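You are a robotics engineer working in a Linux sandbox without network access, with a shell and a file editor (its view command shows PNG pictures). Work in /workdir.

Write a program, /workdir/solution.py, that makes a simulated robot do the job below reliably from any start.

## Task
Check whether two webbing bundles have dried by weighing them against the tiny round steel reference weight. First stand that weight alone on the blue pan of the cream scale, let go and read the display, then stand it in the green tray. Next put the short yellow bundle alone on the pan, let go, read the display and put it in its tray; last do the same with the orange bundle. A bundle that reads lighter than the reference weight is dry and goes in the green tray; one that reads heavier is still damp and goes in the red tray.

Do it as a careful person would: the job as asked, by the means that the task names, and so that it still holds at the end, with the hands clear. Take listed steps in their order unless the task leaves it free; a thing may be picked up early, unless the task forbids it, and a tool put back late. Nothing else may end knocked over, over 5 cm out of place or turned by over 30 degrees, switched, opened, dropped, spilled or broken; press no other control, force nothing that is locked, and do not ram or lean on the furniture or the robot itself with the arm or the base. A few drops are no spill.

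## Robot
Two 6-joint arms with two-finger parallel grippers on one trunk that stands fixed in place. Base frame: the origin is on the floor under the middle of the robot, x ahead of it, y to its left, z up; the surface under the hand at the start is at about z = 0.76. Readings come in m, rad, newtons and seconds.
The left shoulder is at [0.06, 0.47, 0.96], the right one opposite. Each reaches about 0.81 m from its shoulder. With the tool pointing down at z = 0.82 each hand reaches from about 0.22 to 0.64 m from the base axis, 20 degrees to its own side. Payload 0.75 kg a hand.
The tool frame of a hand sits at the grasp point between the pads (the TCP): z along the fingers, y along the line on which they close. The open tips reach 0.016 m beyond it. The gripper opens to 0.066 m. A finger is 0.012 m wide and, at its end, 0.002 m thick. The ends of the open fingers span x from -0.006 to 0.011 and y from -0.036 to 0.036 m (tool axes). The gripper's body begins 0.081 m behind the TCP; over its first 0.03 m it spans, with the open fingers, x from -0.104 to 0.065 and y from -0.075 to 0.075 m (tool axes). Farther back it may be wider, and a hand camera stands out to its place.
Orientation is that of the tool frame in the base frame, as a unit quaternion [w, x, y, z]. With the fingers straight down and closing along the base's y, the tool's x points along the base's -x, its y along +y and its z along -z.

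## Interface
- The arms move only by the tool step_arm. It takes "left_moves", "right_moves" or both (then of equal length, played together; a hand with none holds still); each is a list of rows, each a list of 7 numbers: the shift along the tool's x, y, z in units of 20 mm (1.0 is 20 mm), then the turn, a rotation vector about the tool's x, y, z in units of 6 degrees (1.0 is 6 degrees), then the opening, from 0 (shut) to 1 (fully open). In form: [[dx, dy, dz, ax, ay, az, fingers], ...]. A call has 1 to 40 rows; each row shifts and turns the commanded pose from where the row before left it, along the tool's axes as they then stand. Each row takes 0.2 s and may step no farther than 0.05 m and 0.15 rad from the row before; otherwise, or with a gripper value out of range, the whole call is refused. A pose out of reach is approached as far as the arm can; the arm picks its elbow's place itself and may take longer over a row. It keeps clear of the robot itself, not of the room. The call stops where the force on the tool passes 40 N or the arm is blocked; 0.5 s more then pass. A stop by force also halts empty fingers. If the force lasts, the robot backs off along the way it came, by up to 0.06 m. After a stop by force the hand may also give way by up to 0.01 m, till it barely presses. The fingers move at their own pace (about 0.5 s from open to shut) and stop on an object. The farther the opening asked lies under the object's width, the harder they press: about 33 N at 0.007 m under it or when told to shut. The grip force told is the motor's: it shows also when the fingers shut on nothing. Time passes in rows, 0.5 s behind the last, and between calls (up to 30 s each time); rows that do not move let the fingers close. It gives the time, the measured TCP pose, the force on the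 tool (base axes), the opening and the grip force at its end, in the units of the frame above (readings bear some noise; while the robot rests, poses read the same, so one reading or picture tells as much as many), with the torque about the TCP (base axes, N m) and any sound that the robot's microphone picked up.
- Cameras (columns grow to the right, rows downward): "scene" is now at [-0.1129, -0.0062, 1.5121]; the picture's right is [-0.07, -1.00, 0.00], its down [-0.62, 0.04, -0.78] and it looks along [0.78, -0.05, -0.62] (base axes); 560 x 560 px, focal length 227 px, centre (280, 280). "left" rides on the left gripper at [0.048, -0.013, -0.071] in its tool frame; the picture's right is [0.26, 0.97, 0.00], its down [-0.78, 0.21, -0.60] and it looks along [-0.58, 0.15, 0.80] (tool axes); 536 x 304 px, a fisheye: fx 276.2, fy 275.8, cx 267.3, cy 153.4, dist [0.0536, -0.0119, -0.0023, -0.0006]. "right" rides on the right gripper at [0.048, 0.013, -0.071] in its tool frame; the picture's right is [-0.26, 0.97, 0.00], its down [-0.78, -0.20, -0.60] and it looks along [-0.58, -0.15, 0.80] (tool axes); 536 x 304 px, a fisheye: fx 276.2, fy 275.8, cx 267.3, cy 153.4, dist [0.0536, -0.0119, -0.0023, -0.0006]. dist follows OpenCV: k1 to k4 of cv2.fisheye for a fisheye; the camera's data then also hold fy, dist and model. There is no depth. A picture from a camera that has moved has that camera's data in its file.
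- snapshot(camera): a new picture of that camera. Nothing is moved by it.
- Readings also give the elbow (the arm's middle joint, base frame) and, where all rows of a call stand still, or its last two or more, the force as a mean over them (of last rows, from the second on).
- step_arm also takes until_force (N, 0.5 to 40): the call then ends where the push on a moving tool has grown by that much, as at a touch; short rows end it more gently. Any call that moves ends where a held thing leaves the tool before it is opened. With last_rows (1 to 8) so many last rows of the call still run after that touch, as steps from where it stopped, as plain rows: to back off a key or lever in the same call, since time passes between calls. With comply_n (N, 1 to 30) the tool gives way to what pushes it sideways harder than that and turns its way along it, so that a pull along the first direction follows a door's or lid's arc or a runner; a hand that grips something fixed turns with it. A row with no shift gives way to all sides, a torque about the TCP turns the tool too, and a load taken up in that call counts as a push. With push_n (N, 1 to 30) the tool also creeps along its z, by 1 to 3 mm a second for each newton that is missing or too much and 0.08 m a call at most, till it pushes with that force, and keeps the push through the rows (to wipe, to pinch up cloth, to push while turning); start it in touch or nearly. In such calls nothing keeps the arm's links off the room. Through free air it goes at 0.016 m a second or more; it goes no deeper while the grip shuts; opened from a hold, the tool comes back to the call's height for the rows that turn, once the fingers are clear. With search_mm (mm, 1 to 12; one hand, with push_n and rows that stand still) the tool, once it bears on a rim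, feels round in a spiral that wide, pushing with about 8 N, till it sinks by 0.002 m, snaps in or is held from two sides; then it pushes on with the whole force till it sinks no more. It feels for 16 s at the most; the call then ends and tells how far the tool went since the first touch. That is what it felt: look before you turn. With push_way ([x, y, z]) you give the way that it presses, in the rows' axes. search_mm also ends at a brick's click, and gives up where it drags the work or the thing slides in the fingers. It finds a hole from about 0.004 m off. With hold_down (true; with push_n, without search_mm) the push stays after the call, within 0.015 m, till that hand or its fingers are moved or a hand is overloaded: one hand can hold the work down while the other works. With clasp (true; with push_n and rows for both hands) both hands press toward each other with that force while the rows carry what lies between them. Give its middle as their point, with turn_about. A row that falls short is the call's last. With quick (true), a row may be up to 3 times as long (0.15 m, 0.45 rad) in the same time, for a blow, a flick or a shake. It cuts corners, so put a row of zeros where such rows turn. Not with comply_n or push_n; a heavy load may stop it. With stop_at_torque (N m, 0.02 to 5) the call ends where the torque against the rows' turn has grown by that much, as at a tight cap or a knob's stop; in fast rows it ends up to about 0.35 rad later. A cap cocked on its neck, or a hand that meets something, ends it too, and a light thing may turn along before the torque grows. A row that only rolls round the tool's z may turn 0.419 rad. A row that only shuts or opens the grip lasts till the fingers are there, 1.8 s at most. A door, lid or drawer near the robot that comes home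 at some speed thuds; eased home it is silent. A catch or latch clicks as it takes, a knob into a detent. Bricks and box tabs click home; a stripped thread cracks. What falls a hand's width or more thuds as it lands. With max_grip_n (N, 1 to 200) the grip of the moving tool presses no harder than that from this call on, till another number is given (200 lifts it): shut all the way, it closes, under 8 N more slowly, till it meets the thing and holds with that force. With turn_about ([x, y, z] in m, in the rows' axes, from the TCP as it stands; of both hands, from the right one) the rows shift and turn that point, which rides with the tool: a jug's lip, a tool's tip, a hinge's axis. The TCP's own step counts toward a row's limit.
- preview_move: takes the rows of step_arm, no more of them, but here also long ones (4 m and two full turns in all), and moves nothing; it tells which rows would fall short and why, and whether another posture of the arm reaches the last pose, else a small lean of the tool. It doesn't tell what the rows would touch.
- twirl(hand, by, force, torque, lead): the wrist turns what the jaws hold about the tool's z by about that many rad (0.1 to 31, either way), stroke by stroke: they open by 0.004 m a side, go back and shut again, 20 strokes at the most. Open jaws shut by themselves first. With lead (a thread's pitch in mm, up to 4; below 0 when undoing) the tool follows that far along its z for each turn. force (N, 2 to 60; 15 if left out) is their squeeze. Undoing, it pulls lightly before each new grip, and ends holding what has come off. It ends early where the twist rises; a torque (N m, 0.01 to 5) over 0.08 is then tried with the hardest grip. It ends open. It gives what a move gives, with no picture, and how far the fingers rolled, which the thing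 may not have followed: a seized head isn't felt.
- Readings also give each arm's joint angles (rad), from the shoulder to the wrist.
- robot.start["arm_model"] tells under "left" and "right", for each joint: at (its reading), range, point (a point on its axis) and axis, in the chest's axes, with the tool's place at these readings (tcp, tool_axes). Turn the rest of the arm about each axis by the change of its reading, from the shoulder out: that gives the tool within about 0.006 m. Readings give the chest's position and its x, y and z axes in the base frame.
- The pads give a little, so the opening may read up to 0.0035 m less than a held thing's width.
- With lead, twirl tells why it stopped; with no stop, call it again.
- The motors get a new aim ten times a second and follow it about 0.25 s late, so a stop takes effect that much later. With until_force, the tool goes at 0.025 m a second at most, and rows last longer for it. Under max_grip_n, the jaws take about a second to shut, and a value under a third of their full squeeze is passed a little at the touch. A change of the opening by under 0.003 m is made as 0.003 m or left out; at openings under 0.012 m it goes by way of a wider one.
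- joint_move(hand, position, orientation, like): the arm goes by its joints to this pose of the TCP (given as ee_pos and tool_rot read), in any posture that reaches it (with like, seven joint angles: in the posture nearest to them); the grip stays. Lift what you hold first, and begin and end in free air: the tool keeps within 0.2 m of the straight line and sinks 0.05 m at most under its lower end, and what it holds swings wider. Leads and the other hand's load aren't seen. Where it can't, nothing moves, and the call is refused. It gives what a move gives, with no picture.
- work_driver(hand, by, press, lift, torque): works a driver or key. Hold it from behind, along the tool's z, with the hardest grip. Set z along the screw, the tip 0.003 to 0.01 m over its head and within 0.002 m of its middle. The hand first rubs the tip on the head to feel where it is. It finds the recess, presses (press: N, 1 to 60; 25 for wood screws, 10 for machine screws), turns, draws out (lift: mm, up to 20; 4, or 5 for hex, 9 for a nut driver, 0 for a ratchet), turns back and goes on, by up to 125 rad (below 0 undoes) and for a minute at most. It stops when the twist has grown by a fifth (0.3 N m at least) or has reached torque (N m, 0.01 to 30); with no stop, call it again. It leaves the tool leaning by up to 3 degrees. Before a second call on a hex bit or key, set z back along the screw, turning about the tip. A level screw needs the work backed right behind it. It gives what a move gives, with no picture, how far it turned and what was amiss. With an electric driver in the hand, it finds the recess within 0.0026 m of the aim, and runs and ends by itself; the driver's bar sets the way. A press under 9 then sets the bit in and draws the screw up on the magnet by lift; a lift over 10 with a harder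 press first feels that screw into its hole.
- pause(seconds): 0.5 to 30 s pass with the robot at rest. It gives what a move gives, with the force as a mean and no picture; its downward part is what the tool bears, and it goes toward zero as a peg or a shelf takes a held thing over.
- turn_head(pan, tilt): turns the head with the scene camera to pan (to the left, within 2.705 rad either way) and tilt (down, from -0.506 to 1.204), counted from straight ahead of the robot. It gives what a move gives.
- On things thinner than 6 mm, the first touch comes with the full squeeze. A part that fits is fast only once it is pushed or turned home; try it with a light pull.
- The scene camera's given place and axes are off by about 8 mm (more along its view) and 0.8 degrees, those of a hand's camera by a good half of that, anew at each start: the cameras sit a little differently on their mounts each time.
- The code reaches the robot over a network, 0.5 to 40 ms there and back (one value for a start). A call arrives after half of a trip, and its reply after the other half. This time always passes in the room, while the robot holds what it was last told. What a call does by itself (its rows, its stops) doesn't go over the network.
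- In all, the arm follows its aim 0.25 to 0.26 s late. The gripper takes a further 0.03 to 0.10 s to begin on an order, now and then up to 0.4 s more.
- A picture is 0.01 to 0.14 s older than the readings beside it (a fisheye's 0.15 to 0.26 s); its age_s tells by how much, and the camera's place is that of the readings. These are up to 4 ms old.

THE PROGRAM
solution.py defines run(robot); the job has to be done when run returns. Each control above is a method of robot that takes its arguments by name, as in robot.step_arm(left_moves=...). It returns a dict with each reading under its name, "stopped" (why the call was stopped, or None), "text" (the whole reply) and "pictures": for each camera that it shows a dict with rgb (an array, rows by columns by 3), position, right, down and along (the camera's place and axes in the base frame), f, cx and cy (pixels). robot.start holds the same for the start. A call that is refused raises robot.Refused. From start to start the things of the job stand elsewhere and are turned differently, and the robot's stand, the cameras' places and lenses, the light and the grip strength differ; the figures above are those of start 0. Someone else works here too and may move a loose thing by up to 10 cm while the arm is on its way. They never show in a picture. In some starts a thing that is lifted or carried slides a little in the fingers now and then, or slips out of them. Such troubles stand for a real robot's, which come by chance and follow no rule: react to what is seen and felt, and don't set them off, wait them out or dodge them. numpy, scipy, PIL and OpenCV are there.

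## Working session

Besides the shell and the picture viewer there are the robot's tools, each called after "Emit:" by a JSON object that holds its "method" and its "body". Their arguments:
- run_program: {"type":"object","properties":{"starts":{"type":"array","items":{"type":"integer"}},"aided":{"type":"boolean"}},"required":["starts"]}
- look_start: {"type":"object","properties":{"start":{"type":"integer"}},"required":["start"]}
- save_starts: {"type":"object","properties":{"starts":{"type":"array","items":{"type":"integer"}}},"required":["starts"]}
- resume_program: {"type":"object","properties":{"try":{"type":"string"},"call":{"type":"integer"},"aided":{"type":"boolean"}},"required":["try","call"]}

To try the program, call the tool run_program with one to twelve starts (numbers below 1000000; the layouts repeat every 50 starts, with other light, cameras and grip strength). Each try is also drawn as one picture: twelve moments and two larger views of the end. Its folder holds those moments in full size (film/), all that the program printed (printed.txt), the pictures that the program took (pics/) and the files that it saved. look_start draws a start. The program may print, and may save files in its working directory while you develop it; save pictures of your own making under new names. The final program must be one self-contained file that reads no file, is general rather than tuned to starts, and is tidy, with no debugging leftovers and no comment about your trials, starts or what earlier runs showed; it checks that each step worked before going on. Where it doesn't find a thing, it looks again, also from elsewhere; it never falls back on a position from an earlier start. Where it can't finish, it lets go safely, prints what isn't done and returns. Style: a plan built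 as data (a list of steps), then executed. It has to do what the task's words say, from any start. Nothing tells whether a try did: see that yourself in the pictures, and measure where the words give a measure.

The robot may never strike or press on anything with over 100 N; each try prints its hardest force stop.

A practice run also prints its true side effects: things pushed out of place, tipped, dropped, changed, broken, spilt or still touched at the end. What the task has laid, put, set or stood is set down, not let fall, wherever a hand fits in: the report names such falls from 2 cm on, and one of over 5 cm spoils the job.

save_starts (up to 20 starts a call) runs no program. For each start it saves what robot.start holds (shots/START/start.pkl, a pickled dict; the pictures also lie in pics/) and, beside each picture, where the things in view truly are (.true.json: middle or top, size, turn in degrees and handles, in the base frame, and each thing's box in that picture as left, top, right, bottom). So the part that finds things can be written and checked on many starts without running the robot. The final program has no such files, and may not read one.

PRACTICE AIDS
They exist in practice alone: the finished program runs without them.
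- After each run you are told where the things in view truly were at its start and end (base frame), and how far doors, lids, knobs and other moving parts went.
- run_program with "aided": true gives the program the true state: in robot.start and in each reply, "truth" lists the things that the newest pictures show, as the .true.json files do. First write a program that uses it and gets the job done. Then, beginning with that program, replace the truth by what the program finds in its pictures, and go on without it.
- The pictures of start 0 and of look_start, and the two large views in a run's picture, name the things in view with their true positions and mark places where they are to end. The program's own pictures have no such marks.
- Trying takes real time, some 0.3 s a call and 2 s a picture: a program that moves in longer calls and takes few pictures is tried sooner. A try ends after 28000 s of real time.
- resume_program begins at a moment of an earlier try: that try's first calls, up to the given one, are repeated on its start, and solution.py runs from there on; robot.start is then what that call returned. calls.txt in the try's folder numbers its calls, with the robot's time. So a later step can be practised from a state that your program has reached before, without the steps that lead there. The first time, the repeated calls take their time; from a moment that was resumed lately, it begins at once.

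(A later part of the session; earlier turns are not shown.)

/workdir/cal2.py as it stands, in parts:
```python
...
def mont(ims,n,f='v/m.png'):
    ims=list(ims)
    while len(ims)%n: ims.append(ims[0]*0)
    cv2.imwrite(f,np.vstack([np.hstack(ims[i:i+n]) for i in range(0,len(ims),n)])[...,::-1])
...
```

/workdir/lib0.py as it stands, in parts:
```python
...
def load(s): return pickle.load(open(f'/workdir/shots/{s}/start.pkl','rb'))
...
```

```bash
cd /workdir && cat dev.py solution.py lib0.py tab.py; python3 tab.py | head -60
```

```text
import numpy as np, pickle
from scipy.spatial.transform import Rotation as Rot
def rv(w): return Rot.from_rotvec(w).as_matrix()
def lg(R): return Rot.from_matrix(R).as_rotvec()
def pose(r,h):
    q=r[h+'_tool_rot']; return np.array(r[h+'_ee_pos']),Rot.from_quat([q[1],q[2],q[3],q[0]]).as_matrix()
def ori(az,tilt):
    return (Rot.from_euler('z',az,degrees=True)*Rot.from_euler('y',180-tilt,degrees=True)).as_matrix()
J=[0,1,3,4,5,6]
class Kin:
    def __init__(s,start,h):
        m=start['arm_model'][h]; C=np.array(start['chest axes']).T; c=np.array(start['chest position'])
        s.at=np.array(m['at'])[J]; s.pt=np.array(m['point'])[J]@C.T+c; s.ax=np.array(m['axis'])[J]@C.T; s.ax/=np.linalg.norm(s.ax,axis=1)[:,None]
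        s.tcp=C@m['tcp']+c; s.R=Rot.from_matrix(C@np.array(m['tool_axes']).T).as_matrix(); s.rng=np.array(m['range'])[J]
    def fk(s,q):
        R=np.eye(3); t=np.zeros(3); P=[];A=[]
        Rs=Rot.from_rotvec(s.ax*(q-s.at)[:,None]).as_matrix()
        for i in range(6):
            P.append(R@s.pt[i]+t); A.append(R@s.ax[i])
            t=t+R@(s.pt[i]-Rs[i]@s.pt[i]); R=R@Rs[i]
        p=R@s.tcp+t; A=np.array(A)
        return p,R@s.R,np.vstack([np.cross(A,p-np.array(P)).T,A.T])
    def ik(s,p,R,q):
        q=np.array(q,float)
        for _ in range(40):
            a,B,Jm=s.fk(q); e=np.r_[p-a,lg(R@B.T)]
            if np.abs(e).max()<1e-5: break
            d=Jm.T@np.linalg.solve(Jm@Jm.T+1e-5*np.eye(6),e); q+=d*min(1,0.4/np.abs(d).max())
        return q
def rows(p0,R0,p1,R1,g,step=0.03,ang=0.12):
    w=lg(R0.T@R1)
    n=max(1,int(np.ceil(max(np.linalg.norm(p1-p0)/step,np.linalg.norm(w)/ang))))
    out=[];R=R0
    for i in range(n):
        out.append([*(R.T@(p1-p0)/n/0.02),*(w/n/np.radians(6)),g]); R=R@rv(w/n)
    return [[float(x) for x in r] for r in out]
class Arm:
    def __init__(s,robot,h,log):
        s.robot,s.h,s.log=robot,h,log; s.p,s.R=pose(robot.start,h); s.g=1; s.r=robot.start; s.kin=Kin(robot.start,h)
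    def m(s): return pose(s.r,s.h)
    def go(s,p1,R1=None,g=None,tag='',step=0.03,**kw):
        h=s.h; p1=np.array(p1,float); R1=s.R if R1 is None else R1; s.g=s.g if g is None else g
        r=s.robot.step_arm(**{h+'_moves':rows(s.p,s.R,p1,R1,s.g,step)},**kw); s.p,s.R=p1,R1; s.r=r
        m,Rm=pose(r,h)
        print(h[0],tag,'t',r['time'],'at',np.round(m,3),'err',np.round((m-s.p)*1000,1),np.round(np.degrees(lg(Rm@s.R.T)),1),'F',r[h+'_contact_force'],r[h+'_opening'],r[h+'_gripper_force'],r['stopped'] or '')
        s.log.append(dict(kind='move',h=h,tag=tag,p=s.p,R=s.R,r=r))
        if r['stopped']: s.p,s.R=m,Rm
        return r
    def to(s,p,R=None,n=2,**kw):
        s.go(p,R,**kw)
        for _ in range(n): s.go(s.p+np.array(p)-s.m()[0],tag='corr')
    def snap(s,tag,cam=None):
        r=s.robot.snapshot(camera=cam or s.h); s.log.append(dict(kind='snap',h=s.h,cam=cam or s.h,tag=tag,pic=r['pictures'][cam or s.h],r=s.r,truth=r.get('truth'))); return r
def find(T,name,L=None):
    for t in T:
        if t['name']==name and (L is None or abs(t['size'][0]-L)<1e-3 and t['size'][2]<0.035): return t
def Rz(a): return rv([0,0,a])
def Ry(a): return rv([0,a,0])
SG={'right':np.ones(6),'left':np.array([-1,1,1,-1,1,-1.])}
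SH={'right':np.array([0.06,-0.47,0.96]),'left':np.array([0.06,0.47,0.96])}
L1=np.hypot(0.3,0.06); A1=np.arctan2(0.06,0.3)
def afk(h,q):
    q=q*SG[h]; R=Rz(q[0])@Ry(q[1]+q[2]); w=SH[h]+Rz(q[0])@Ry(q[1])@[0.06,0,0.3]+R@[0,0,0.3]
    R=R@Rz(q[3])@Ry(q[4])@Rz(q[5]); return w+0.2*R[:,2],R
def aik(h,p,R):
    w=p-0.2*R[:,2]-SH[h]; d=np.linalg.norm(w); c=(d*d-L1*L1-0.09)/(2*L1*0.3)
    if c>1: return None
    b=np.arccos(c); q1=np.arctan2(w[1],w[0]); q2=np.arctan2(np.hypot(w[0],w[1]),w[2])-np.arctan2(0.3*np.sin(b),L1+0.3*np.cos(b))-A1; q3=b+A1
    M=(Rz(q1)@Ry(q2+q3)).T@R
    return np.array([q1,q2,q3,np.arctan2(M[1,2],M[0,2]),np.arccos(M[2,2]),np.arctan2(M[2,1],-M[2,0])])*SG[h]
def lookp(h,target,az,tilt,dist,a=20):
    R=ori(az,tilt); c=np.array([0.048,0.013 if h=='right' else -0.013,-0.071]); a=np.radians(a)
    d=np.array([-np.sin(a),-0.1 if h=='right' else 0.1,np.cos(a)]); d/=np.linalg.norm(d)
    return np.array(target)-R@(c+dist*d),R
def ok(h,p,R):
    q=aik(h,np.array(p,float),R); return q is not None and q[2]>0.5 and 0.25<q[4]<2.1 and abs(q[5])<2.9
def anchor(a,p,R):
    x,y,z,w=Rot.from_matrix(R).as_quat()
    a.r=a.robot.joint_move(hand=a.h,position=[float(v) for v in p],orientation=[float(v) for v in (w,x,y,z)]); a.p,a.R=np.array(p,float),R
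    print('anchor',a.m()[0]-a.p,a.r['time'],a.r['text'].split('\n')[-1])
    a.log.append(dict(kind='move',h=a.h,tag='anchor',p=a.p,R=a.R,r=a.r))
import sys; sys.path.insert(0,'/workdir')
from dev import *
def run(robot):
    log=[]
    try: main(robot,log)
    finally: pickle.dump(dict(log=log,start=robot.start),open('log.pkl','wb'))
def main(robot,log):
    T=robot.start['truth']; A=np.array; rng=np.random.default_rng(0)
    W=A(find(T,'check weight')['centre']); pan=A(find(T,'counting scale pan')['top']); G=A(find(T,'green pass tray')['top']); Rd=A(find(T,'red reject tray')['top'])
    Y=find(T,'webbing bundle',0.154); O=find(T,'webbing bundle',0.19)
    L=Arm(robot,'left',log); R=Arm(robot,'right',log)
    def go(a,p,Rm=None,**kw):
        if not ok(a.h,p,a.R if Rm is None else Rm): print('SKIP',p); return False
        a.go(p,Rm,**kw); return True
    anchor(L,[0.27,0.40,1.08],ori(0,0)); anchor(R,[0.27,-0.45,1.08],ori(0,0))
    R.snap('scene','scene')
    for a,tray,s in [(R,G,1),(L,Rd,-1)]:
        for az,t,d in [(0,0,.33),(0,20,.33),(45,0,.30),(90,0,.30),(90,25,.28),(-40,0,.30),(20,25,.22),(20,0,.22)]:
            p,Rm=lookp(a.h,tray+[0,0,0.03],s*az,t,d,24)
            if go(a,p,Rm): a.snap('tray')
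        for k in range(24):
            d=rng.normal(size=3); d*=rng.choice([0.002,0.005,0.015])/np.linalg.norm(d)
            if k==0: p0=a.p.copy()
            go(a,0.5*(a.p+p0)+d if k%4==0 else a.p+d,a.R@rv(rng.normal(size=3)*0.01),tag='rnd')
            if k%6==5: a.snap('tray')
        go(a,a.p+[0,0,0.06])
        for az,t,d in [(45,10,.35),(45,30,.30),(80,25,.30),(20,25,.30),(45,30,.22)]:
            p,Rm=lookp(a.h,pan+[-0.02,-s*0.03,0],s*az,t,d,24)
            if go(a,p,Rm): a.snap('pan')
        p0=pan+[-0.07,-s*0.08,0.06]; go(a,p0,ori(s*45,30)); a.snap('pan')
        for k in range(24):
            d=rng.normal(size=3); d*=rng.choice([0.002,0.005,0.015])/np.linalg.norm(d)
            go(a,0.5*(a.p+p0)+d if k%2==0 else a.p+d,a.R@rv(rng.normal(size=3)*0.01),tag='rnd')
            if k%6==5: a.snap('pan')
        go(a,[0.27,-s*0.42,1.08],ori(0,0))
    D=A([0.385,pan[1]+0.04,0.83])
    go(L,*lookp('left',D,-30,15,0.22)); L.snap('disp')
    def down(a,P):
        go(a,P+[0,0,0.03]); go(a,P-[0,0,0.012],step=0.008,tag='down'); go(a,a.m()[0],tag='relax'); go(a,a.p,g=1,tag='open')
    Rw=ori(45,25)
    go(R,W+[-0.04,-0.04,0.16],ori(45,0)); R.snap('w0')
    go(R,W+[-0.03,-0.03,0.07],Rw); R.snap('w1')
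    R.to(W+[0,0,0.045],Rw); R.snap('w2')
    R.to(W+[0,0,0.001],Rw); R.snap('w3')
    R.go(R.p,g=0,tag='shut'); R.go(R.p,tag='wait'); R.snap('w4'); h=R.m()[0][2]-0.76
    R.go(R.p+[0,0,0.15],tag='lift'); R.snap('w5')
    down(R,pan+[-0.07,-0.09,h]); R.snap('w7'); Pm=R.m()[0]; L.snap('disp')
    go(R,Pm-0.05*Rw[:,2]); R.snap('w8'); L.snap('disp')
    R.to(Pm); R.go(R.p,g=0,tag='shut'); R.go(R.p,tag='wait'); R.go(R.p+[-0.01,-0.01,0.04])
    P=G+[-0.0,0.05,h]; go(R,P+[0,0,0.13],ori(10,25)); R.snap('w9'); down(R,P); R.snap('w10'); R.go(R.p+[0,0,0.05]); R.snap('w11'); R.go(R.p+[0,0,0.10])
    az=(Y['yaw']+45)%180-45; c=A(Y['centre']); u=A([np.cos(np.radians(az)),np.sin(np.radians(az)),0])
    go(R,c-0.08*u+[0,0,0.16],ori(az,0)); R.snap('y0')
    Ry_=ori(az,27); c=c-0.03*u
    go(R,c+[0,0,0.09],Ry_); R.snap('y1'); R.to(c+[0,0,0.045]); R.snap('y2'); R.to(c+[0,0,0.008],g=0.9); R.snap('y3')
    R.go(R.p,g=0,tag='shut'); R.go(R.p,tag='wait'); R.snap('y4'); h=R.m()[0][2]-0.76
    R.go(R.p+[0,0,0.15],tag='lift'); R.snap('y5')
    P=pan+[-0.058,-0.078,h]; go(R,P+[-0.01,-0.01,0.04],ori(45,27)); R.snap('y6')
    down(R,P); R.snap('y7'); Pm=R.m()[0]
    go(R,Pm-0.05*R.R[:,2]); R.snap('y8'); L.snap('disp')
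    R.to(Pm); R.go(R.p,g=0,tag='shut'); R.go(R.p,tag='wait'); R.go(R.p+[-0.01,-0.01,0.04])
    P=G+[-0.025,-0.03,h]; go(R,P+[0,0,0.13],ori(0,27)); R.snap('y9'); down(R,P); R.snap('y10'); R.go(R.p+[0,0,0.16])
    P=pan+[-0.07,-0.09,0.04]; go(R,P,ori(45,25),g=0)
    for k in range(14):
        go(R,P-[0,0,0.027+0.001*k],tag='press'); L.snap('disp')
    go(R,P); go(R,[0.3,-0.1,1.0],ori(0,0),g=1)
    for az in [0,90]:
        go(R,[0.36,-0.06,1.0],ori(az,0)); go(L,[0.36,0.22,1.04],ori(-90,50)); L.snap('hand'); L.snap('hand','scene')
import numpy as np, pickle, json, cv2
from scipy.spatial.transform import Rotation as Rot
def load(s): return pickle.load(open(f'/workdir/shots/{s}/start.pkl','rb'))
def truth(s,c): return json.load(open(f'/workdir/shots/{s}/pics/000_{c}.true.json'))['things']
def proj_cam(p,X):
    if p.get('model')=='fisheye':
        r=np.hypot(X[...,0],X[...,1]); th=np.arctan2(r,X[...,2]); k=p['dist']; t2=th*th
        td=th*(1+t2*(k[0]+t2*(k[1]+t2*(k[2]+t2*k[3])))); s=td/np.maximum(r,1e-9)
        return np.stack([p['cx']+p['f']*X[...,0]*s,p['cy']+p['fy']*X[...,1]*s],-1)
    return np.stack([p['cx']+p['f']*X[...,0]/X[...,2],p['cy']+p['f']*X[...,1]/X[...,2]],-1)
def camR(p): 
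    R=np.array([p['right'],p['down'],p['along']]).T
    u,_,v=np.linalg.svd(R); return u@v
def corners(t):
    s=np.array(t['size'])/2; R=Rot.from_euler('z',t['yaw'],degrees=True).as_matrix()
    return np.array([[a,b,c] for a in(-1,1) for b in(-1,1) for c in(-1,1)])*s@R.T+t['centre']
def pose(r,h):
    q=r[h+'_tool_rot']; return np.array(r[h+'_ee_pos']),Rot.from_quat([q[1],q[2],q[3],q[0]]).as_matrix()
import json,pickle,os
for s in range(50):
    if not os.path.exists(f'shots/{s}'): continue
    T={}
    for c in ['scene','left','right']:
        for t in json.load(open(f'shots/{s}/pics/000_{c}.true.json'))['things']:
            T[(t['name'],tuple(t.get('centre',t.get('top'))))]=t
    d=pickle.load(open(f'shots/{s}/start.pkl','rb'))
    o=f'{s:2d} '
    for k,t in sorted(T.items()):
        n=t['name']
        if n in('pass tray','counting scale tare button','counting scale'): continue
        c=k[1]
        o+=f"| {n[:7]} {c[0]:.3f} {c[1]:.3f} {c[2]:.3f} y{t.get('yaw'):.0f} "+(str(t['size']) if 'bundle' in n or s==0 else '')
    print(o, d['head pan, tilt'], np_ if 0 else '', d['pictures']['scene']['position'], d['pictures']['scene']['f'])
 0 | check w 0.365 -0.493 0.780 y110 [0.024, 0.024, 0.04]| countin 0.580 0.043 0.864 y-90 [0.26, 0.22]| green p 0.450 -0.280 0.764 y90 [0.204, 0.184]| red rej 0.520 0.330 0.764 y90 [0.204, 0.184]| webbing 0.350 0.320 0.775 y90 [0.19, 0.06, 0.03]| webbing 0.475 -0.455 0.772 y170 [0.154, 0.04, 0.025] [-0.066, 0.67]  [-0.1129 -0.0062  1.5121] 227.1
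 1 | check w 0.362 -0.484 0.780 y131 | countin 0.580 0.042 0.864 y-90 | green p 0.450 -0.280 0.764 y90 | red rej 0.520 0.330 0.764 y90 | webbing 0.327 0.332 0.775 y86 [0.19, 0.06, 0.03]| webbing 0.495 -0.493 0.772 y96 [0.154, 0.04, 0.025]| webbing 0.679 -0.280 0.784 y90 [0.199, 0.06, 0.04]| webbing 0.679 -0.280 0.864 y92 [0.199, 0.06, 0.04] [-0.047, 0.902]  [-0.1252 -0.0039  1.4917] 289.9
 2 | check w 0.340 -0.494 0.780 y-92 | countin 0.580 0.043 0.864 y-90 | green p 0.450 -0.280 0.764 y90 | red rej 0.520 0.330 0.764 y90 | webbing 0.347 0.342 0.775 y87 [0.19, 0.06, 0.03]| webbing 0.488 -0.499 0.772 y58 [0.154, 0.04, 0.025]| webbing 0.679 -0.280 0.864 y92 [0.199, 0.06, 0.04] [-0.073, 0.773]  [-0.1178 -0.0066  1.5027] 233.3
 3 | check w 0.357 -0.461 0.780 y-13 | countin 0.580 0.042 0.864 y-90 | green p 0.450 -0.280 0.764 y90 | red rej 0.520 0.330 0.764 y90 | reject  0.520 0.330 0.790 y90 | webbing 0.324 0.341 0.775 y-100 [0.19, 0.06, 0.03]| webbing 0.475 -0.455 0.772 y170 [0.154, 0.04, 0.025]| webbing 0.679 -0.280 0.784 y90 [0.199, 0.06, 0.04]| webbing 0.679 -0.280 0.864 y92 [0.199, 0.06, 0.04] [-0.04, 0.913]  [-0.1258 -0.0033  1.4908] 279.2
 4 | check w 0.321 -0.439 0.780 y-124 | countin 0.580 0.042 0.864 y-90 | green p 0.450 -0.280 0.764 y90 | red rej 0.520 0.330 0.764 y90 | webbing 0.332 0.343 0.775 y84 [0.19, 0.06, 0.03]| webbing 0.475 -0.455 0.772 y170 [0.154, 0.04, 0.025]| webbing 0.679 -0.280 0.864 y92 [0.199, 0.06, 0.04] [-0.054, 0.845]  [-0.1218 -0.0046  1.4964] 216.4
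 5 | check w 0.364 -0.472 0.780 y178 | countin 0.580 0.043 0.864 y-90 | green p 0.450 -0.280 0.764 y90 | red rej 0.520 0.330 0.764 y90 | reject  0.520 0.330 0.790 y90 | webbing 0.353 0.422 0.775 y-84 [0.19, 0.06, 0.03]| webbing 0.467 -0.484 0.772 y139 [0.154, 0.04, 0.025]| webbing 0.679 -0.280 0.784 y90 [0.199, 0.06, 0.04]| webbing 0.679 -0.280 0.864 y92 [0.199, 0.06, 0.04] [0.014, 0.777]  [-1.1770e-01  1.1000e-03  1.5024e+00] 258.9
 6 | check w 0.335 -0.476 0.780 y-60 | countin 0.580 0.042 0.864 y-90 | green p 0.450 -0.280 0.764 y90 | red rej 0.520 0.330 0.764 y90 | reject  0.520 0.330 0.790 y90 | webbing 0.351 0.361 0.775 y81 [0.19, 0.06, 0.03]| webbing 0.449 -0.460 0.772 y-10 [0.154, 0.04, 0.025]| webbing 0.679 -0.280 0.864 y92 [0.199, 0.06, 0.04] [-0.035, 0.78]  [-0.118  -0.0031  1.5022] 261.9
 7 | check w 0.321 -0.494 0.780 y172 | countin 0.580 0.042 0.864 y-90 | green p 0.450 -0.280 0.764 y90 | red rej 0.520 0.330 0.764 y90 | reject  0.520 0.330 0.790 y90 | webbing 0.350 0.320 0.775 y90 [0.19, 0.06, 0.03]| webbing 0.470 -0.493 0.772 y-70 [0.154, 0.04, 0.025] [-0.094, 0.932]  [-0.1274 -0.0075  1.4892] 278.9
 8 | check w 0.355 -0.472 0.780 y-60 | countin 0.580 0.042 0.864 y-90 | green p 0.450 -0.280 0.764 y90 | red rej 0.520 0.330 0.764 y90 | webbing 0.350 0.320 0.775 y90 [0.19, 0.06, 0.03]| webbing 0.475 -0.455 0.772 y170 [0.154, 0.04, 0.025]| webbing 0.679 -0.280 0.784 y90 [0.199, 0.06, 0.04]| webbing 0.679 -0.280 0.864 y92 [0.199, 0.06, 0.04]| webbing 0.790 -0.280 0.824 y-179 [0.302, 0.051, 0.04]| webbing 0.790 -0.280 0.864 y91 [0.199, 0.06, 0.04]| webbing 0.790 -0.207 0.824 y179 [0.302, 0.051, 0.04] [-0.049, 0.904]  [-0.1254 -0.004   1.4915] 212.4
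 9 | check w 0.397 -0.499 0.780 y85 | countin 0.580 0.042 0.864 y-90 | green p 0.450 -0.280 0.764 y90 | red rej 0.520 0.330 0.764 y90 | reject  0.520 0.330 0.790 y90 | webbing 0.314 0.389 0.775 y-89 [0.19, 0.06, 0.03]| webbing 0.512 -0.492 0.772 y-85 [0.154, 0.04, 0.025] [0.012, 0.901]  [-1.2510e-01  1.0000e-03  1.4918e+00] 231.8
10 | check w 0.368 -0.468 0.780 y126 | countin 0.580 0.042 0.864 y-90 | green p 0.450 -0.280 0.764 y90 | red rej 0.520 0.330 0.764 y90 | webbing 0.352 0.334 0.775 y-95 [0.19, 0.06, 0.03]| webbing 0.493 -0.500 0.772 y93 [0.154, 0.04, 0.025]| webbing 0.649 -0.585 0.864 y88 [0.19, 0.06, 0.04]| webbing 0.679 -0.280 0.784 y90 [0.199, 0.06, 0.04]| webbing 0.679 -0.280 0.864 y92 [0.199, 0.06, 0.04]| webbing 0.790 -0.280 0.864 y91 [0.199, 0.06, 0.04] [-0.058, 0.976]  [-0.1302 -0.0045  1.4858] 269.1
11 | check w 0.368 -0.472 0.780 y96 | countin 0.580 0.043 0.864 y-90 | green p 0.450 -0.280 0.764 y90 | red rej 0.520 0.330 0.764 y90 | webbing 0.334 0.325 0.775 y110 [0.19, 0.06, 0.03]| webbing 0.467 -0.492 0.772 y-89 [0.154, 0.04, 0.025] [-0.07, 0.771]  [-0.1177 -0.0064  1.5029] 276.2
12 | check w 0.329 -0.503 0.780 y-143 | countin 0.580 -0.008 0.864 y-90 | green p 0.450 -0.330 0.764 y90 | red rej 0.520 0.280 0.764 y90 | reject  0.520 0.280 0.790 y90 | webbing 0.350 0.270 0.775 y90 [0.19, 0.06, 0.03]| webbing 0.463 -0.541 0.772 y121 [0.154, 0.04, 0.025]| webbing 0.649 -0.635 0.864 y88 [0.19, 0.06, 0.04]| webbing 0.679 -0.330 0.784 y90 [0.199, 0.06, 0.04]| webbing 0.679 -0.330 0.864 y92 [0.199, 0.06, 0.04] [-0.068, 0.846]  [-0.1219 -0.0058  1.4962] 225.3
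13 | check w 0.339 -0.454 0.780 y-2 | countin 0.580 0.042 0.864 y-90 | green p 0.450 -0.280 0.764 y90 | red rej 0.520 0.330 0.764 y90 | reject  0.520 0.330 0.790 y90 | webbing 0.350 0.320 0.775 y90 [0.19, 0.06, 0.03]| webbing 0.475 -0.455 0.772 y170 [0.154, 0.04, 0.025]| webbing 0.679 -0.280 0.784 y90 [0.199, 0.06, 0.04]| webbing 0.679 -0.280 0.864 y92 [0.199, 0.06, 0.04] [-0.058, 0.794]  [-0.1188 -0.005   1.5009] 265.4
14 | check w 0.340 -0.386 0.780 y-131 | countin 0.580 0.092 0.864 y-90 | green p 0.450 -0.230 0.764 y90 | red rej 0.520 0.380 0.764 y90 | webbing 0.341 0.433 0.775 y-86 [0.19, 0.06, 0.03]| webbing 0.475 -0.405 0.772 y170 [0.154, 0.04, 0.025] [0.068, 0.78]  [-0.1182  0.0061  1.5021] 251.0
15 | check w 0.341 -0.535 0.780 y29 | countin 0.580 -0.008 0.864 y-90 | green p 0.450 -0.330 0.764 y90 | red rej 0.520 0.280 0.764 y90 | reject  0.520 0.280 0.790 y90 | webbing 0.335 0.331 0.775 y101 [0.19, 0.06, 0.03]| webbing 0.475 -0.505 0.772 y170 [0.154, 0.04, 0.025]| webbing 0.649 -0.635 0.864 y88 [0.19, 0.06, 0.04]| webbing 0.679 -0.330 0.784 y90 [0.199, 0.06, 0.04]| webbing 0.679 -0.330 0.864 y92 [0.199, 0.06, 0.04]| webbing 0.790 -0.403 0.824 y178 [0.302, 0.051, 0.04]| webbing 0.790 -0.330 0.824 y-179 [0.302, 0.051, 0.04]| webbing 0.790 -0.330 0.864 y91 [0.199, 0.06, 0.04] [-0.075, 0.798]  [-0.1193 -0.0065  1.5005] 270.1
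16 | check w 0.338 -0.485 0.780 y-78 | countin 0.580 -0.008 0.864 y-90 | green p 0.450 -0.330 0.764 y90 | red rej 0.520 0.280 0.764 y90 | reject  0.520 0.280 0.790 y90 | webbing 0.350 0.270 0.775 y90 [0.19, 0.06, 0.03]| webbing 0.493 -0.550 0.772 y89 [0.154, 0.04, 0.025]| webbing 0.679 -0.330 0.784 y90 [0.199, 0.06, 0.04]| webbing 0.679 -0.330 0.864 y92 [0.199, 0.06, 0.04]| webbing 0.790 -0.330 0.864 y91 [0.199, 0.06, 0.04] [-0.14, 0.97]  [-0.1304 -0.0108  1.4863] 221.8
17 | check w 0.362 -0.515 0.780 y-78 | countin 0.580 -0.008 0.864 y-90 | green p 0.450 -0.330 0.764 y90 | red rej 0.520 0.280 0.764 y90 | reject  0.520 0.280 0.790 y90 | webbing 0.332 0.279 0.775 y87 [0.19, 0.06, 0.03]| webbing 0.475 -0.505 0.772 y170 [0.154, 0.04, 0.025]| webbing 0.679 -0.330 0.784 y90 [0.199, 0.06, 0.04]| webbing 0.679 -0.330 0.864 y92 [0.199, 0.06, 0.04] [-0.103, 0.901]  [-0.1254 -0.0085  1.4919] 223.1
18 | check w 0.311 -0.488 0.780 y-80 | countin 0.580 -0.007 0.864 y-90 | green p 0.450 -0.330 0.764 y90 | red rej 0.520 0.280 0.764 y90 | reject  0.520 0.280 0.790 y90 | webbing 0.327 0.282 0.775 y91 [0.19, 0.06, 0.03]| webbing 0.475 -0.505 0.772 y170 [0.154, 0.04, 0.025] [-0.068, 0.805]  [-0.1195 -0.0061  1.4999] 279.0
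19 | check w 0.368 -0.549 0.780 y40 | countin 0.580 -0.007 0.864 y-90 | green p 0.450 -0.330 0.764 y90 | red rej 0.520 0.280 0.764 y90 | reject  0.520 0.280 0.790 y90 | webbing 0.338 0.263 0.775 y-75 [0.19, 0.06, 0.03]| webbing 0.478 -0.542 0.772 y87 [0.154, 0.04, 0.025] [-0.143, 0.86]  [-0.1234 -0.012   1.4952] 287.1
20 | check w 0.338 -0.472 0.780 y47 | countin 0.580 0.042 0.864 y-90 | green p 0.450 -0.280 0.764 y90 | red rej 0.520 0.330 0.764 y90 | webbing 0.357 0.352 0.775 y-89 [0.19, 0.06, 0.03]| webbing 0.462 -0.484 0.772 y-152 [0.154, 0.04, 0.025] [-0.07, 0.819]  [-0.1202 -0.006   1.4988] 279.9
21 | check w 0.352 -0.394 0.780 y-86 | countin 0.580 0.092 0.864 y-90 | green p 0.450 -0.230 0.764 y90 | red rej 0.520 0.380 0.764 y90 | webbing 0.350 0.370 0.775 y90 [0.19, 0.06, 0.03]| webbing 0.471 -0.445 0.772 y-146 [0.154, 0.04, 0.025]| webbing 0.679 -0.230 0.864 y92 [0.199, 0.06, 0.04] [-0.024, 0.89]  [-0.1243 -0.002   1.4927] 245.0
22 | check w 0.330 -0.468 0.780 y38 | countin 0.580 0.042 0.864 y-90 | green p 0.450 -0.280 0.764 y90 | red rej 0.520 0.330 0.764 y90 | webbing 0.325 0.315 0.775 y-83 [0.19, 0.06, 0.03]| webbing 0.475 -0.455 0.772 y170 [0.154, 0.04, 0.025]| webbing 0.679 -0.280 0.864 y92 [0.199, 0.06, 0.04] [-0.091, 0.941]  [-0.1279 -0.0072  1.4885] 239.0
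23 | check w 0.333 -0.492 0.780 y160 | countin 0.580 0.042 0.864 y-90 | green p 0.450 -0.280 0.764 y90 | red rej 0.520 0.330 0.764 y90 | webbing 0.350 0.320 0.775 y90 [0.19, 0.06, 0.03]| webbing 0.475 -0.455 0.772 y170 [0.154, 0.04, 0.025] [-0.094, 0.709]  [-0.1148 -0.0087  1.5086] 251.3
24 | check w 0.335 -0.399 0.780 y-174 | countin 0.580 0.092 0.864 y-90 | green p 0.450 -0.230 0.764 y90 | red rej 0.520 0.380 0.764 y90 | reject  0.520 0.380 0.790 y90 | webbing 0.344 0.411 0.775 y-98 [0.19, 0.06, 0.03]| webbing 0.475 -0.405 0.772 y170 [0.154, 0.04, 0.025]| webbing 0.679 -0.230 0.864 y92 [0.199, 0.06, 0.04] [0.072, 0.845]  [-0.1218  0.006   1.4964] 278.5
25 | check w 0.353 -0.477 0.780 y106 | countin 0.580 0.043 0.864 y-90 | green p 0.450 -0.280 0.764 y90 | red rej 0.520 0.330 0.764 y90 | reject  0.520 0.330 0.790 y90 | webbing 0.350 0.320 0.775 y90 [0.19, 0.06, 0.03]| webbing 0.475 -0.455 0.772 y170 [0.154, 0.04, 0.025] [-0.044, 0.789]  [-0.1185 -0.0039  1.5012] 289.4
26 | check w 0.379 -0.487 0.780 y-160 | countin 0.580 0.042 0.864 y-90 | green p 0.450 -0.280 0.764 y90 | red rej 0.520 0.330 0.764 y90 | webbing 0.320 0.326 0.775 y-90 [0.19, 0.06, 0.03]| webbing 0.475 -0.500 0.772 y-113 [0.154, 0.04, 0.025]| webbing 0.649 -0.585 0.864 y88 [0.19, 0.06, 0.04]| webbing 0.679 -0.280 0.784 y90 [0.199, 0.06, 0.04]| webbing 0.679 -0.280 0.864 y92 [0.199, 0.06, 0.04] [-0.07, 0.955]  [-0.1288 -0.0055  1.4874] 250.6
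27 | check w 0.312 -0.402 0.780 y177 | countin 0.580 0.042 0.864 y-90 | green p 0.450 -0.280 0.764 y90 | red rej 0.520 0.330 0.764 y90 | reject  0.520 0.330 0.790 y90 | webbing 0.320 0.379 0.775 y-85 [0.19, 0.06, 0.03]| webbing 0.475 -0.455 0.772 y170 [0.154, 0.04, 0.025] [0.007, 0.796]  [-1.1890e-01  6.0000e-04  1.5007e+00] 267.7
28 | check w 0.370 -0.531 0.780 y-167 | countin 0.580 -0.008 0.864 y-90 | green p 0.450 -0.330 0.764 y90 | red rej 0.520 0.280 0.764 y90 | reject  0.520 0.280 0.790 y90 | webbing 0.354 0.308 0.775 y87 [0.19, 0.06, 0.03]| webbing 0.475 -0.505 0.772 y170 [0.154, 0.04, 0.025]| webbing 0.679 -0.330 0.784 y90 [0.199, 0.06, 0.04]| webbing 0.679 -0.330 0.864 y92 [0.199, 0.06, 0.04] [-0.126, 0.841]  [-0.1221 -0.0108  1.4968] 214.2
29 | check w 0.340 -0.494 0.780 y-164 | countin 0.580 -0.008 0.864 y-90 | green p 0.450 -0.330 0.764 y90 | red rej 0.520 0.280 0.764 y90 | reject  0.520 0.280 0.790 y90 | webbing 0.320 0.284 0.775 y-90 [0.19, 0.06, 0.03]| webbing 0.462 -0.548 0.772 y150 [0.154, 0.04, 0.025]| webbing 0.649 -0.635 0.784 y92 [0.19, 0.06, 0.04]| webbing 0.649 -0.635 0.864 y88 [0.19, 0.06, 0.04]| webbing 0.679 -0.330 0.784 y90 [0.199, 0.06, 0.04]| webbing 0.679 -0.330 0.864 y92 [0.199, 0.06, 0.04]| webbing 0.790 -0.330 0.864 y91 [0.199, 0.06, 0.04] [-0.11, 0.789]  [-0.119  -0.0098  1.5013] 210.4
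30 | check w 0.318 -0.435 0.780 y-37 | countin 0.580 0.042 0.864 y-90 | green p 0.450 -0.280 0.764 y90 | red rej 0.520 0.330 0.764 y90 | reject  0.520 0.330 0.790 y90 | webbing 0.358 0.350 0.775 y-89 [0.19, 0.06, 0.03]| webbing 0.475 -0.455 0.772 y170 [0.154, 0.04, 0.025]| webbing 0.679 -0.280 0.784 y90 [0.199, 0.06, 0.04]| webbing 0.679 -0.280 0.864 y92 [0.199, 0.06, 0.04] [0.023, 0.843]  [-0.1215  0.0019  1.4966] 228.2
31 | check w 0.312 -0.448 0.780 y-170 | countin 0.580 0.042 0.864 y-90 | green p 0.450 -0.280 0.764 y90 | red rej 0.520 0.330 0.764 y90 | reject  0.520 0.330 0.790 y90 | webbing 0.320 0.328 0.775 y94 [0.19, 0.06, 0.03]| webbing 0.423 -0.496 0.772 y137 [0.154, 0.04, 0.025]| webbing 0.679 -0.280 0.864 y92 [0.199, 0.06, 0.04] [-0.084, 0.674]  [-0.1132 -0.0079  1.5119] 208.7
32 | check w 0.351 -0.496 0.780 y59 | countin 0.580 0.042 0.864 y-90 | green p 0.450 -0.280 0.764 y90 | red rej 0.520 0.330 0.764 y90 | webbing 0.350 0.320 0.775 y90 [0.19, 0.06, 0.03]| webbing 0.479 -0.495 0.772 y114 [0.154, 0.04, 0.025]| webbing 0.679 -0.280 0.784 y90 [0.199, 0.06, 0.04]| webbing 0.679 -0.280 0.864 y92 [0.199, 0.06, 0.04] [-0.077, 0.73]  [-0.1156 -0.007   1.5067] 262.3
33 | check w 0.442 -0.537 0.780 y62 | countin 0.580 -0.008 0.864 y-90 | green p 0.450 -0.330 0.764 y90 | red rej 0.520 0.280 0.764 y90 | webbing 0.334 0.318 0.775 y100 [0.19, 0.06, 0.03]| webbing 0.511 -0.548 0.772 y-98 [0.154, 0.04, 0.025]| webbing 0.679 -0.330 0.864 y92 [0.199, 0.06, 0.04] [-0.035, 0.923]  [-0.1265 -0.0028  1.49  ] 279.9
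34 | check w 0.311 -0.482 0.780 y-135 | countin 0.580 0.042 0.864 y-90 | green p 0.450 -0.280 0.764 y90 | red rej 0.520 0.330 0.764 y90 | reject  0.520 0.330 0.790 y90 | webbing 0.355 0.336 0.775 y-84 [0.19, 0.06, 0.03]| webbing 0.464 -0.479 0.772 y-175 [0.154, 0.04, 0.025]| webbing 0.679 -0.280 0.784 y90 [0.199, 0.06, 0.04]| webbing 0.679 -0.280 0.864 y92 [0.199, 0.06, 0.04] [-0.054, 0.878]  [-0.1237 -0.0045  1.4937] 251.9
35 | check w 0.339 -0.396 0.780 y32 | countin 0.580 0.092 0.864 y-90 | green p 0.450 -0.230 0.764 y90 | red rej 0.520 0.380 0.764 y90 | webbing 0.350 0.370 0.775 y90 [0.19, 0.06, 0.03]| webbing 0.475 -0.405 0.772 y170 [0.154, 0.04, 0.025]| webbing 0.679 -0.230 0.864 y92 [0.199, 0.06, 0.04] [0.052, 0.744]  [-0.1163  0.0047  1.5054] 253.6
36 | check w 0.350 -0.465 0.780 y-81 | countin 0.580 0.043 0.864 y-90 | green p 0.450 -0.280 0.764 y90 | red rej 0.520 0.330 0.764 y90 | reject  0.520 0.330 0.790 y90 | webbing 0.336 0.340 0.775 y-84 [0.19, 0.06, 0.03]| webbing 0.476 -0.493 0.772 y63 [0.154, 0.04, 0.025]| webbing 0.679 -0.280 0.864 y92 [0.199, 0.06, 0.04] [-0.054, 0.981]  [-0.1304 -0.0042  1.4854] 232.9
37 | check w 0.385 -0.437 0.780 y-72 | countin 0.580 0.042 0.864 y-90 | green p 0.450 -0.280 0.764 y90 | red rej 0.520 0.330 0.764 y90 | reject  0.520 0.330 0.790 y90 | webbing 0.328 0.318 0.775 y-84 [0.19, 0.06, 0.03]| webbing 0.481 -0.499 0.772 y-105 [0.154, 0.04, 0.025]| webbing 0.679 -0.280 0.864 y92 [0.199, 0.06, 0.04] [-0.047, 0.902]  [-0.1252 -0.0038  1.4915] 218.0
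38 | check w 0.399 -0.533 0.780 y64 | countin 0.580 -0.008 0.864 y-90 | green p 0.450 -0.330 0.764 y90 | red rej 0.520 0.280 0.764 y90 | reject  0.520 0.280 0.790 y90 | webbing 0.345 0.333 0.775 y83 [0.19, 0.06, 0.03]| webbing 0.491 -0.542 0.772 y95 [0.154, 0.04, 0.025]| webbing 0.679 -0.330 0.784 y90 [0.199, 0.06, 0.04]| webbing 0.679 -0.330 0.864 y92 [0.199, 0.06, 0.04] [-0.066, 0.731]  [-0.1157 -0.006   1.5066] 239.0
39 | check w 0.358 -0.454 0.780 y142 | countin 0.580 0.042 0.864 y-90 | green p 0.450 -0.280 0.764 y90 | red rej 0.520 0.330 0.764 y90 | reject  0.520 0.330 0.790 y90 | webbing 0.350 0.320 0.775 y90 [0.19, 0.06, 0.03]| webbing 0.446 -0.497 0.772 y108 [0.154, 0.04, 0.025]| webbing 0.679 -0.280 0.784 y90 [0.199, 0.06, 0.04]| webbing 0.679 -0.280 0.864 y92 [0.199, 0.06, 0.04] [-0.065, 0.806]  [-0.1197 -0.0056  1.4998] 241.3
40 | check w 0.346 -0.489 0.780 y-106 | countin 0.580 -0.008 0.864 y-90 | green p 0.450 -0.330 0.764 y90 | red rej 0.520 0.280 0.764 y90 | webbing 0.326 0.293 0.775 y100 [0.19, 0.06, 0.03]| webbing 0.475 -0.505 0.772 y170 [0.154, 0.04, 0.025]| webbing 0.679 -0.330 0.784 y90 [0.199, 0.06, 0.04]| webbing 0.679 -0.330 0.864 y92 [0.199, 0.06, 0.04] [-0.108, 0.873]  [-0.1237 -0.0092  1.4941] 241.6
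41 | check w 0.310 -0.386 0.780 y-56 | countin 0.580 0.092 0.864 y-90 | green p 0.450 -0.230 0.764 y90 | red rej 0.520 0.380 0.764 y90 | webbing 0.335 0.388 0.775 y-78 [0.19, 0.06, 0.03]| webbing 0.441 -0.447 0.772 y-33 [0.154, 0.04, 0.025]| webbing 0.679 -0.230 0.864 y92 [0.199, 0.06, 0.04] [0.035, 0.922]  [-0.1263  0.0029  1.4901] 229.3
42 | check w 0.332 -0.450 0.780 y-131 | countin 0.580 0.042 0.864 y-90 | green p 0.450 -0.280 0.764 y90 | red rej 0.520 0.330 0.764 y90 | webbing 0.350 0.320 0.775 y90 [0.19, 0.06, 0.03]| webbing 0.480 -0.498 0.772 y82 [0.154, 0.04, 0.025]| webbing 0.649 -0.585 0.864 y88 [0.19, 0.06, 0.04]| webbing 0.679 -0.280 0.784 y90 [0.199, 0.06, 0.04]| webbing 0.679 -0.280 0.864 y92 [0.199, 0.06, 0.04]| webbing 0.790 -0.280 0.864 y91 [0.199, 0.06, 0.04] [-0.068, 0.838]  [-0.1214 -0.0059  1.497 ] 211.9
43 | check w 0.322 -0.419 0.780 y-168 | countin 0.580 0.092 0.864 y-90 | green p 0.450 -0.230 0.764 y90 | red rej 0.520 0.380 0.764 y90 | reject  0.520 0.380 0.790 y90 | webbing 0.318 0.397 0.775 y92 [0.19, 0.06, 0.03]| webbing 0.479 -0.441 0.772 y121 [0.154, 0.04, 0.025]| webbing 0.679 -0.230 0.864 y92 [0.199, 0.06, 0.04] [0.017, 0.778]  [-1.1790e-01  1.5000e-03  1.5022e+00] 209.5
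44 | check w 0.318 -0.430 0.780 y-39 | countin 0.580 0.092 0.864 y-90 | green p 0.450 -0.230 0.764 y90 | red rej 0.520 0.380 0.764 y90 | reject  0.520 0.380 0.790 y90 | webbing 0.336 0.413 0.775 y106 [0.19, 0.06, 0.03]| webbing 0.465 -0.449 0.772 y33 [0.154, 0.04, 0.025] [0.026, 0.983]  [-0.1305  0.002   1.4853] 262.3
45 | check w 0.328 -0.460 0.780 y34 | countin 0.580 0.042 0.864 y-90 | green p 0.450 -0.280 0.764 y90 | red rej 0.520 0.330 0.764 y90 | reject  0.520 0.330 0.790 y90 | webbing 0.350 0.320 0.775 y90 [0.19, 0.06, 0.03]| webbing 0.475 -0.455 0.772 y170 [0.154, 0.04, 0.025] [-0.019, 0.888]  [-0.1243 -0.0015  1.4928] 213.8
46 | check w 0.401 -0.437 0.780 y-139 | countin 0.580 0.042 0.864 y-90 | green p 0.450 -0.280 0.764 y90 | red rej 0.520 0.330 0.764 y90 | reject  0.520 0.330 0.790 y90 | webbing 0.324 0.357 0.775 y79 [0.19, 0.06, 0.03]| webbing 0.433 -0.496 0.772 y0 [0.154, 0.04, 0.025]| webbing 0.679 -0.280 0.784 y90 [0.199, 0.06, 0.04]| webbing 0.679 -0.280 0.864 y92 [0.199, 0.06, 0.04] [0.01, 0.737]  [-1.158e-01  9.000e-04  1.506e+00] 282.7
47 | check w 0.311 -0.459 0.780 y-30 | countin 0.580 0.042 0.864 y-90 | green p 0.450 -0.280 0.764 y90 | red rej 0.520 0.330 0.764 y90 | reject  0.520 0.330 0.790 y90 | webbing 0.350 0.320 0.775 y90 [0.19, 0.06, 0.03]| webbing 0.475 -0.455 0.772 y170 [0.154, 0.04, 0.025]| webbing 0.679 -0.280 0.864 y92 [0.199, 0.06, 0.04] [-0.009, 0.853]  [-1.2220e-01 -7.0000e-04  1.4956e+00] 228.4
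48 | check w 0.313 -0.431 0.780 y-160 | countin 0.580 0.042 0.864 y-90 | green p 0.450 -0.280 0.764 y90 | red rej 0.520 0.330 0.764 y90 | webbing 0.350 0.320 0.775 y90 [0.19, 0.06, 0.03]| webbing 0.455 -0.470 0.772 y-14 [0.154, 0.04, 0.025]| webbing 0.679 -0.280 0.864 y92 [0.199, 0.06, 0.04] [-0.072, 0.89]  [-0.1245 -0.0058  1.4927] 252.5
49 | check w 0.339 -0.456 0.780 y-124 | countin 0.580 0.042 0.864 y-90 | green p 0.450 -0.280 0.764 y90 | red rej 0.520 0.330 0.764 y90 | reject  0.520 0.330 0.790 y90 | webbing 0.340 0.378 0.775 y-99 [0.19, 0.06, 0.03]| webbing 0.447 -0.469 0.772 y-4 [0.154, 0.04, 0.025]| webbing 0.679 -0.280 0.784 y90 [0.199, 0.06, 0.04]| webbing 0.679 -0.280 0.864 y92 [0.199, 0.06, 0.04] [0.016, 0.859]  [-1.2240e-01  1.3000e-03  1.4953e+00] 271.5
```

```bash
cd /workdir && time python3 cal3.py 2>&1 | cut -c1-200 | head -30
```

```text
left tray [-0.0939 -3.6955  2.0944  0.4699  0.279   1.5464]
right tray [ 0.5621 -2.2189 -4.1787  2.029  -1.7956 -0.2371]
left tray [-0.6822 -1.1604  0.2509  1.3418 -0.4574 -0.9975]
right tray [-2.1585 -2.6961 -1.9783  0.9017 -0.8381 -3.6332]
left red [ 3.9926 -2.9667 -6.1919  1.9126  1.0116  7.9739]
right green [-1.4205 -3.5474  0.644   0.8073 -0.9749  9.496 ]
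56 [['green', 'yellow'], ['green', 'yellow'], ['green', 'yellow'], ['green'], ['green'], ['green', 'yellow'], ['green', 'yellow'], ['green', 'yellow'], ['green', 'yellow'], ['green', 'yellow'], ['gree
[[153.6437  32.8844  24.4256   3.4076]
 [195.2711  55.0508  21.5125   2.2744]
 [237.5924 259.1071  59.9985   2.1177]
 [238.4955 259.0036  59.9994   0.8396]
 [ -1.2557   1.3401   0.4872  -0.9514]] 0.29336515322307594
r [ 0.6  0.   1.7 -0.   1.5  0.6] [-71.  11. -37.  74.  69. -63.]
r [ 0.9 -0.2  2.2 -0.3  1.1  1. ] [-74.   4. -31.  99.  43. -82.]
r [ 0.4  0.   1.8 -0.   1.3 -0.3] [-22. -10.   7.  61.  10.  20.]
r [ 0.3  0.1  1.7 -0.   1.4 -1.3] [-34.  12. -21.  68.  37.  -9.]
r [-0.1  0.2  1.9  0.5  1.2 -1.8] [ -2.  13. -46.  25.  51.  10.]
r [ 0.6  0.2  1.5 -0.   1.4  1.3] [-51.  18. -34.  72.  52. -79.]
r [ 0.6 -0.1  2.4 -0.2  0.5  0.4] [-26.   1. -34.  75.  68.   1.]
r [ 0.5  0.2  1.8 -0.   1.2  0.1] [-30. -32.  45.  57. -32. -23.]
r [0.5 0.2 1.8 0.  1.1 0.1] [-32.   9. -20.  60.  45. -26.]
r [0.5 0.2 1.8 0.  1.2 0.1] [-30.  14. -31.  56.  47. -23.]
r [0.4 0.2 1.7 0.  1.2 0. ] [-34.  18. -24.  67.  40. -35.]
r [0.4 0.3 1.7 0.  1.2 0. ] [-38.  12. -44.  63.  66. -26.]
l [-0.4  0.2  1.5  0.   1.5 -0.4] [ -1. -33.  29.   4.   3. -67.]
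l [-0.6 -0.2  2.1  0.2  1.  -0.7] [ 29.  25. -50. -37.  46. -22.]
l [-0.2  0.2  1.6  0.   1.4  0.5] [ -3. -16.  18. -10. -16. -96.]
l [-0.2  0.3  1.4  0.   1.5  1.4] [  6.  -3.   3. -18.  -1. -78.]
l [ 0.2  0.4  1.5 -0.4  1.3  1.9] [-19. -14.  -1.  18.  -4. -90.]
l [-0.4  0.4  1.3 -0.   1.5 -1.1] [  8.  -5.   8.  -2.  -8. -26.]
real	0m11.072s
user	0m13.224s
sys	0m0.695s
```

View /workdir/start0/pics/000_scene.png

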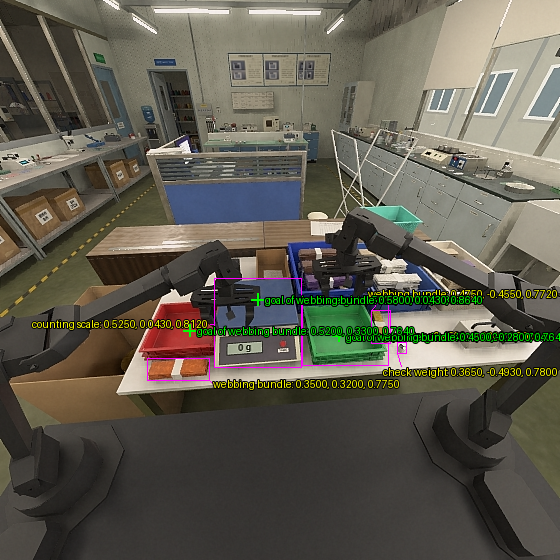

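```bash
cd /workdir && cat > m1.py <<'E'
from cal2 import *
D=pickle.load(open('runs/007_start3/log.pkl','rb'))
print([(e['tag'],e['cam']) for e in D['log'] if e['kind']=='snap'])
ims=[e['pic']['rgb'] for e in D['log'] if e['kind']=='snap' and e['cam']=='right' and e['tag'][0] in 'wy']
mont(ims[:21],3)
E
python3 m1.py
```

```text
[('scene', 'scene'), ('tray', 'right'), ('tray', 'right'), ('tray', 'right'), ('tray', 'right'), ('tray', 'right'), ('tray', 'right'), ('tray', 'right'), ('tray', 'right'), ('tray', 'right'), ('tray', 'right'), ('tray', 'right'), ('tray', 'right'), ('pan', 'right'), ('pan', 'right'), ('pan', 'right'), ('pan', 'right'), ('pan', 'right'), ('pan', 'right'), ('pan', 'right'), ('pan', 'right'), ('pan', 'right'), ('tray', 'left'), ('tray', 'left'), ('tray', 'left'), ('tray', 'left'), ('tray', 'left'), ('tray', 'left'), ('tray', 'left'), ('tray', 'left'), ('tray', 'left'), ('tray', 'left'), ('tray', 'left'), ('tray', 'left'), ('pan', 'left'), ('pan', 'left'), ('pan', 'left'), ('pan', 'left'), ('pan', 'left'), ('pan', 'left'), ('pan', 'left'), ('pan', 'left'), ('pan', 'left'), ('pan', 'left'), ('disp', 'left'), ('w0', 'right'), ('w1', 'right'), ('w2', 'right'), ('w3', 'right'), ('w4', 'right'), ('w5', 'right'), ('w7', 'right'), ('disp', 'left'), ('w8', 'right'), ('disp', 'left'), ('w9', 'right'), ('w10', 'right'), ('w11', 'right'), ('y0', 'right'), ('y1', 'right'), ('y2', 'right'), ('y3', 'right'), ('y4', 'right'), ('y5', 'right'), ('y6', 'right'), ('y7', 'right'), ('y8', 'right'), ('disp', 'left'), ('y9', 'right'), ('y10', 'right'), ('disp', 'left'), ('disp', 'left'), ('disp', 'left'), ('disp', 'left'), ('disp', 'left'), ('disp', 'left'), ('disp', 'left'), ('disp', 'left'), ('disp', 'left'), ('disp', 'left'), ('disp', 'left'), ('disp', 'left'), ('disp',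 'left'), ('disp', 'left'), ('hand', 'left'), ('hand', 'scene'), ('hand', 'left'), ('hand', 'scene')]
```

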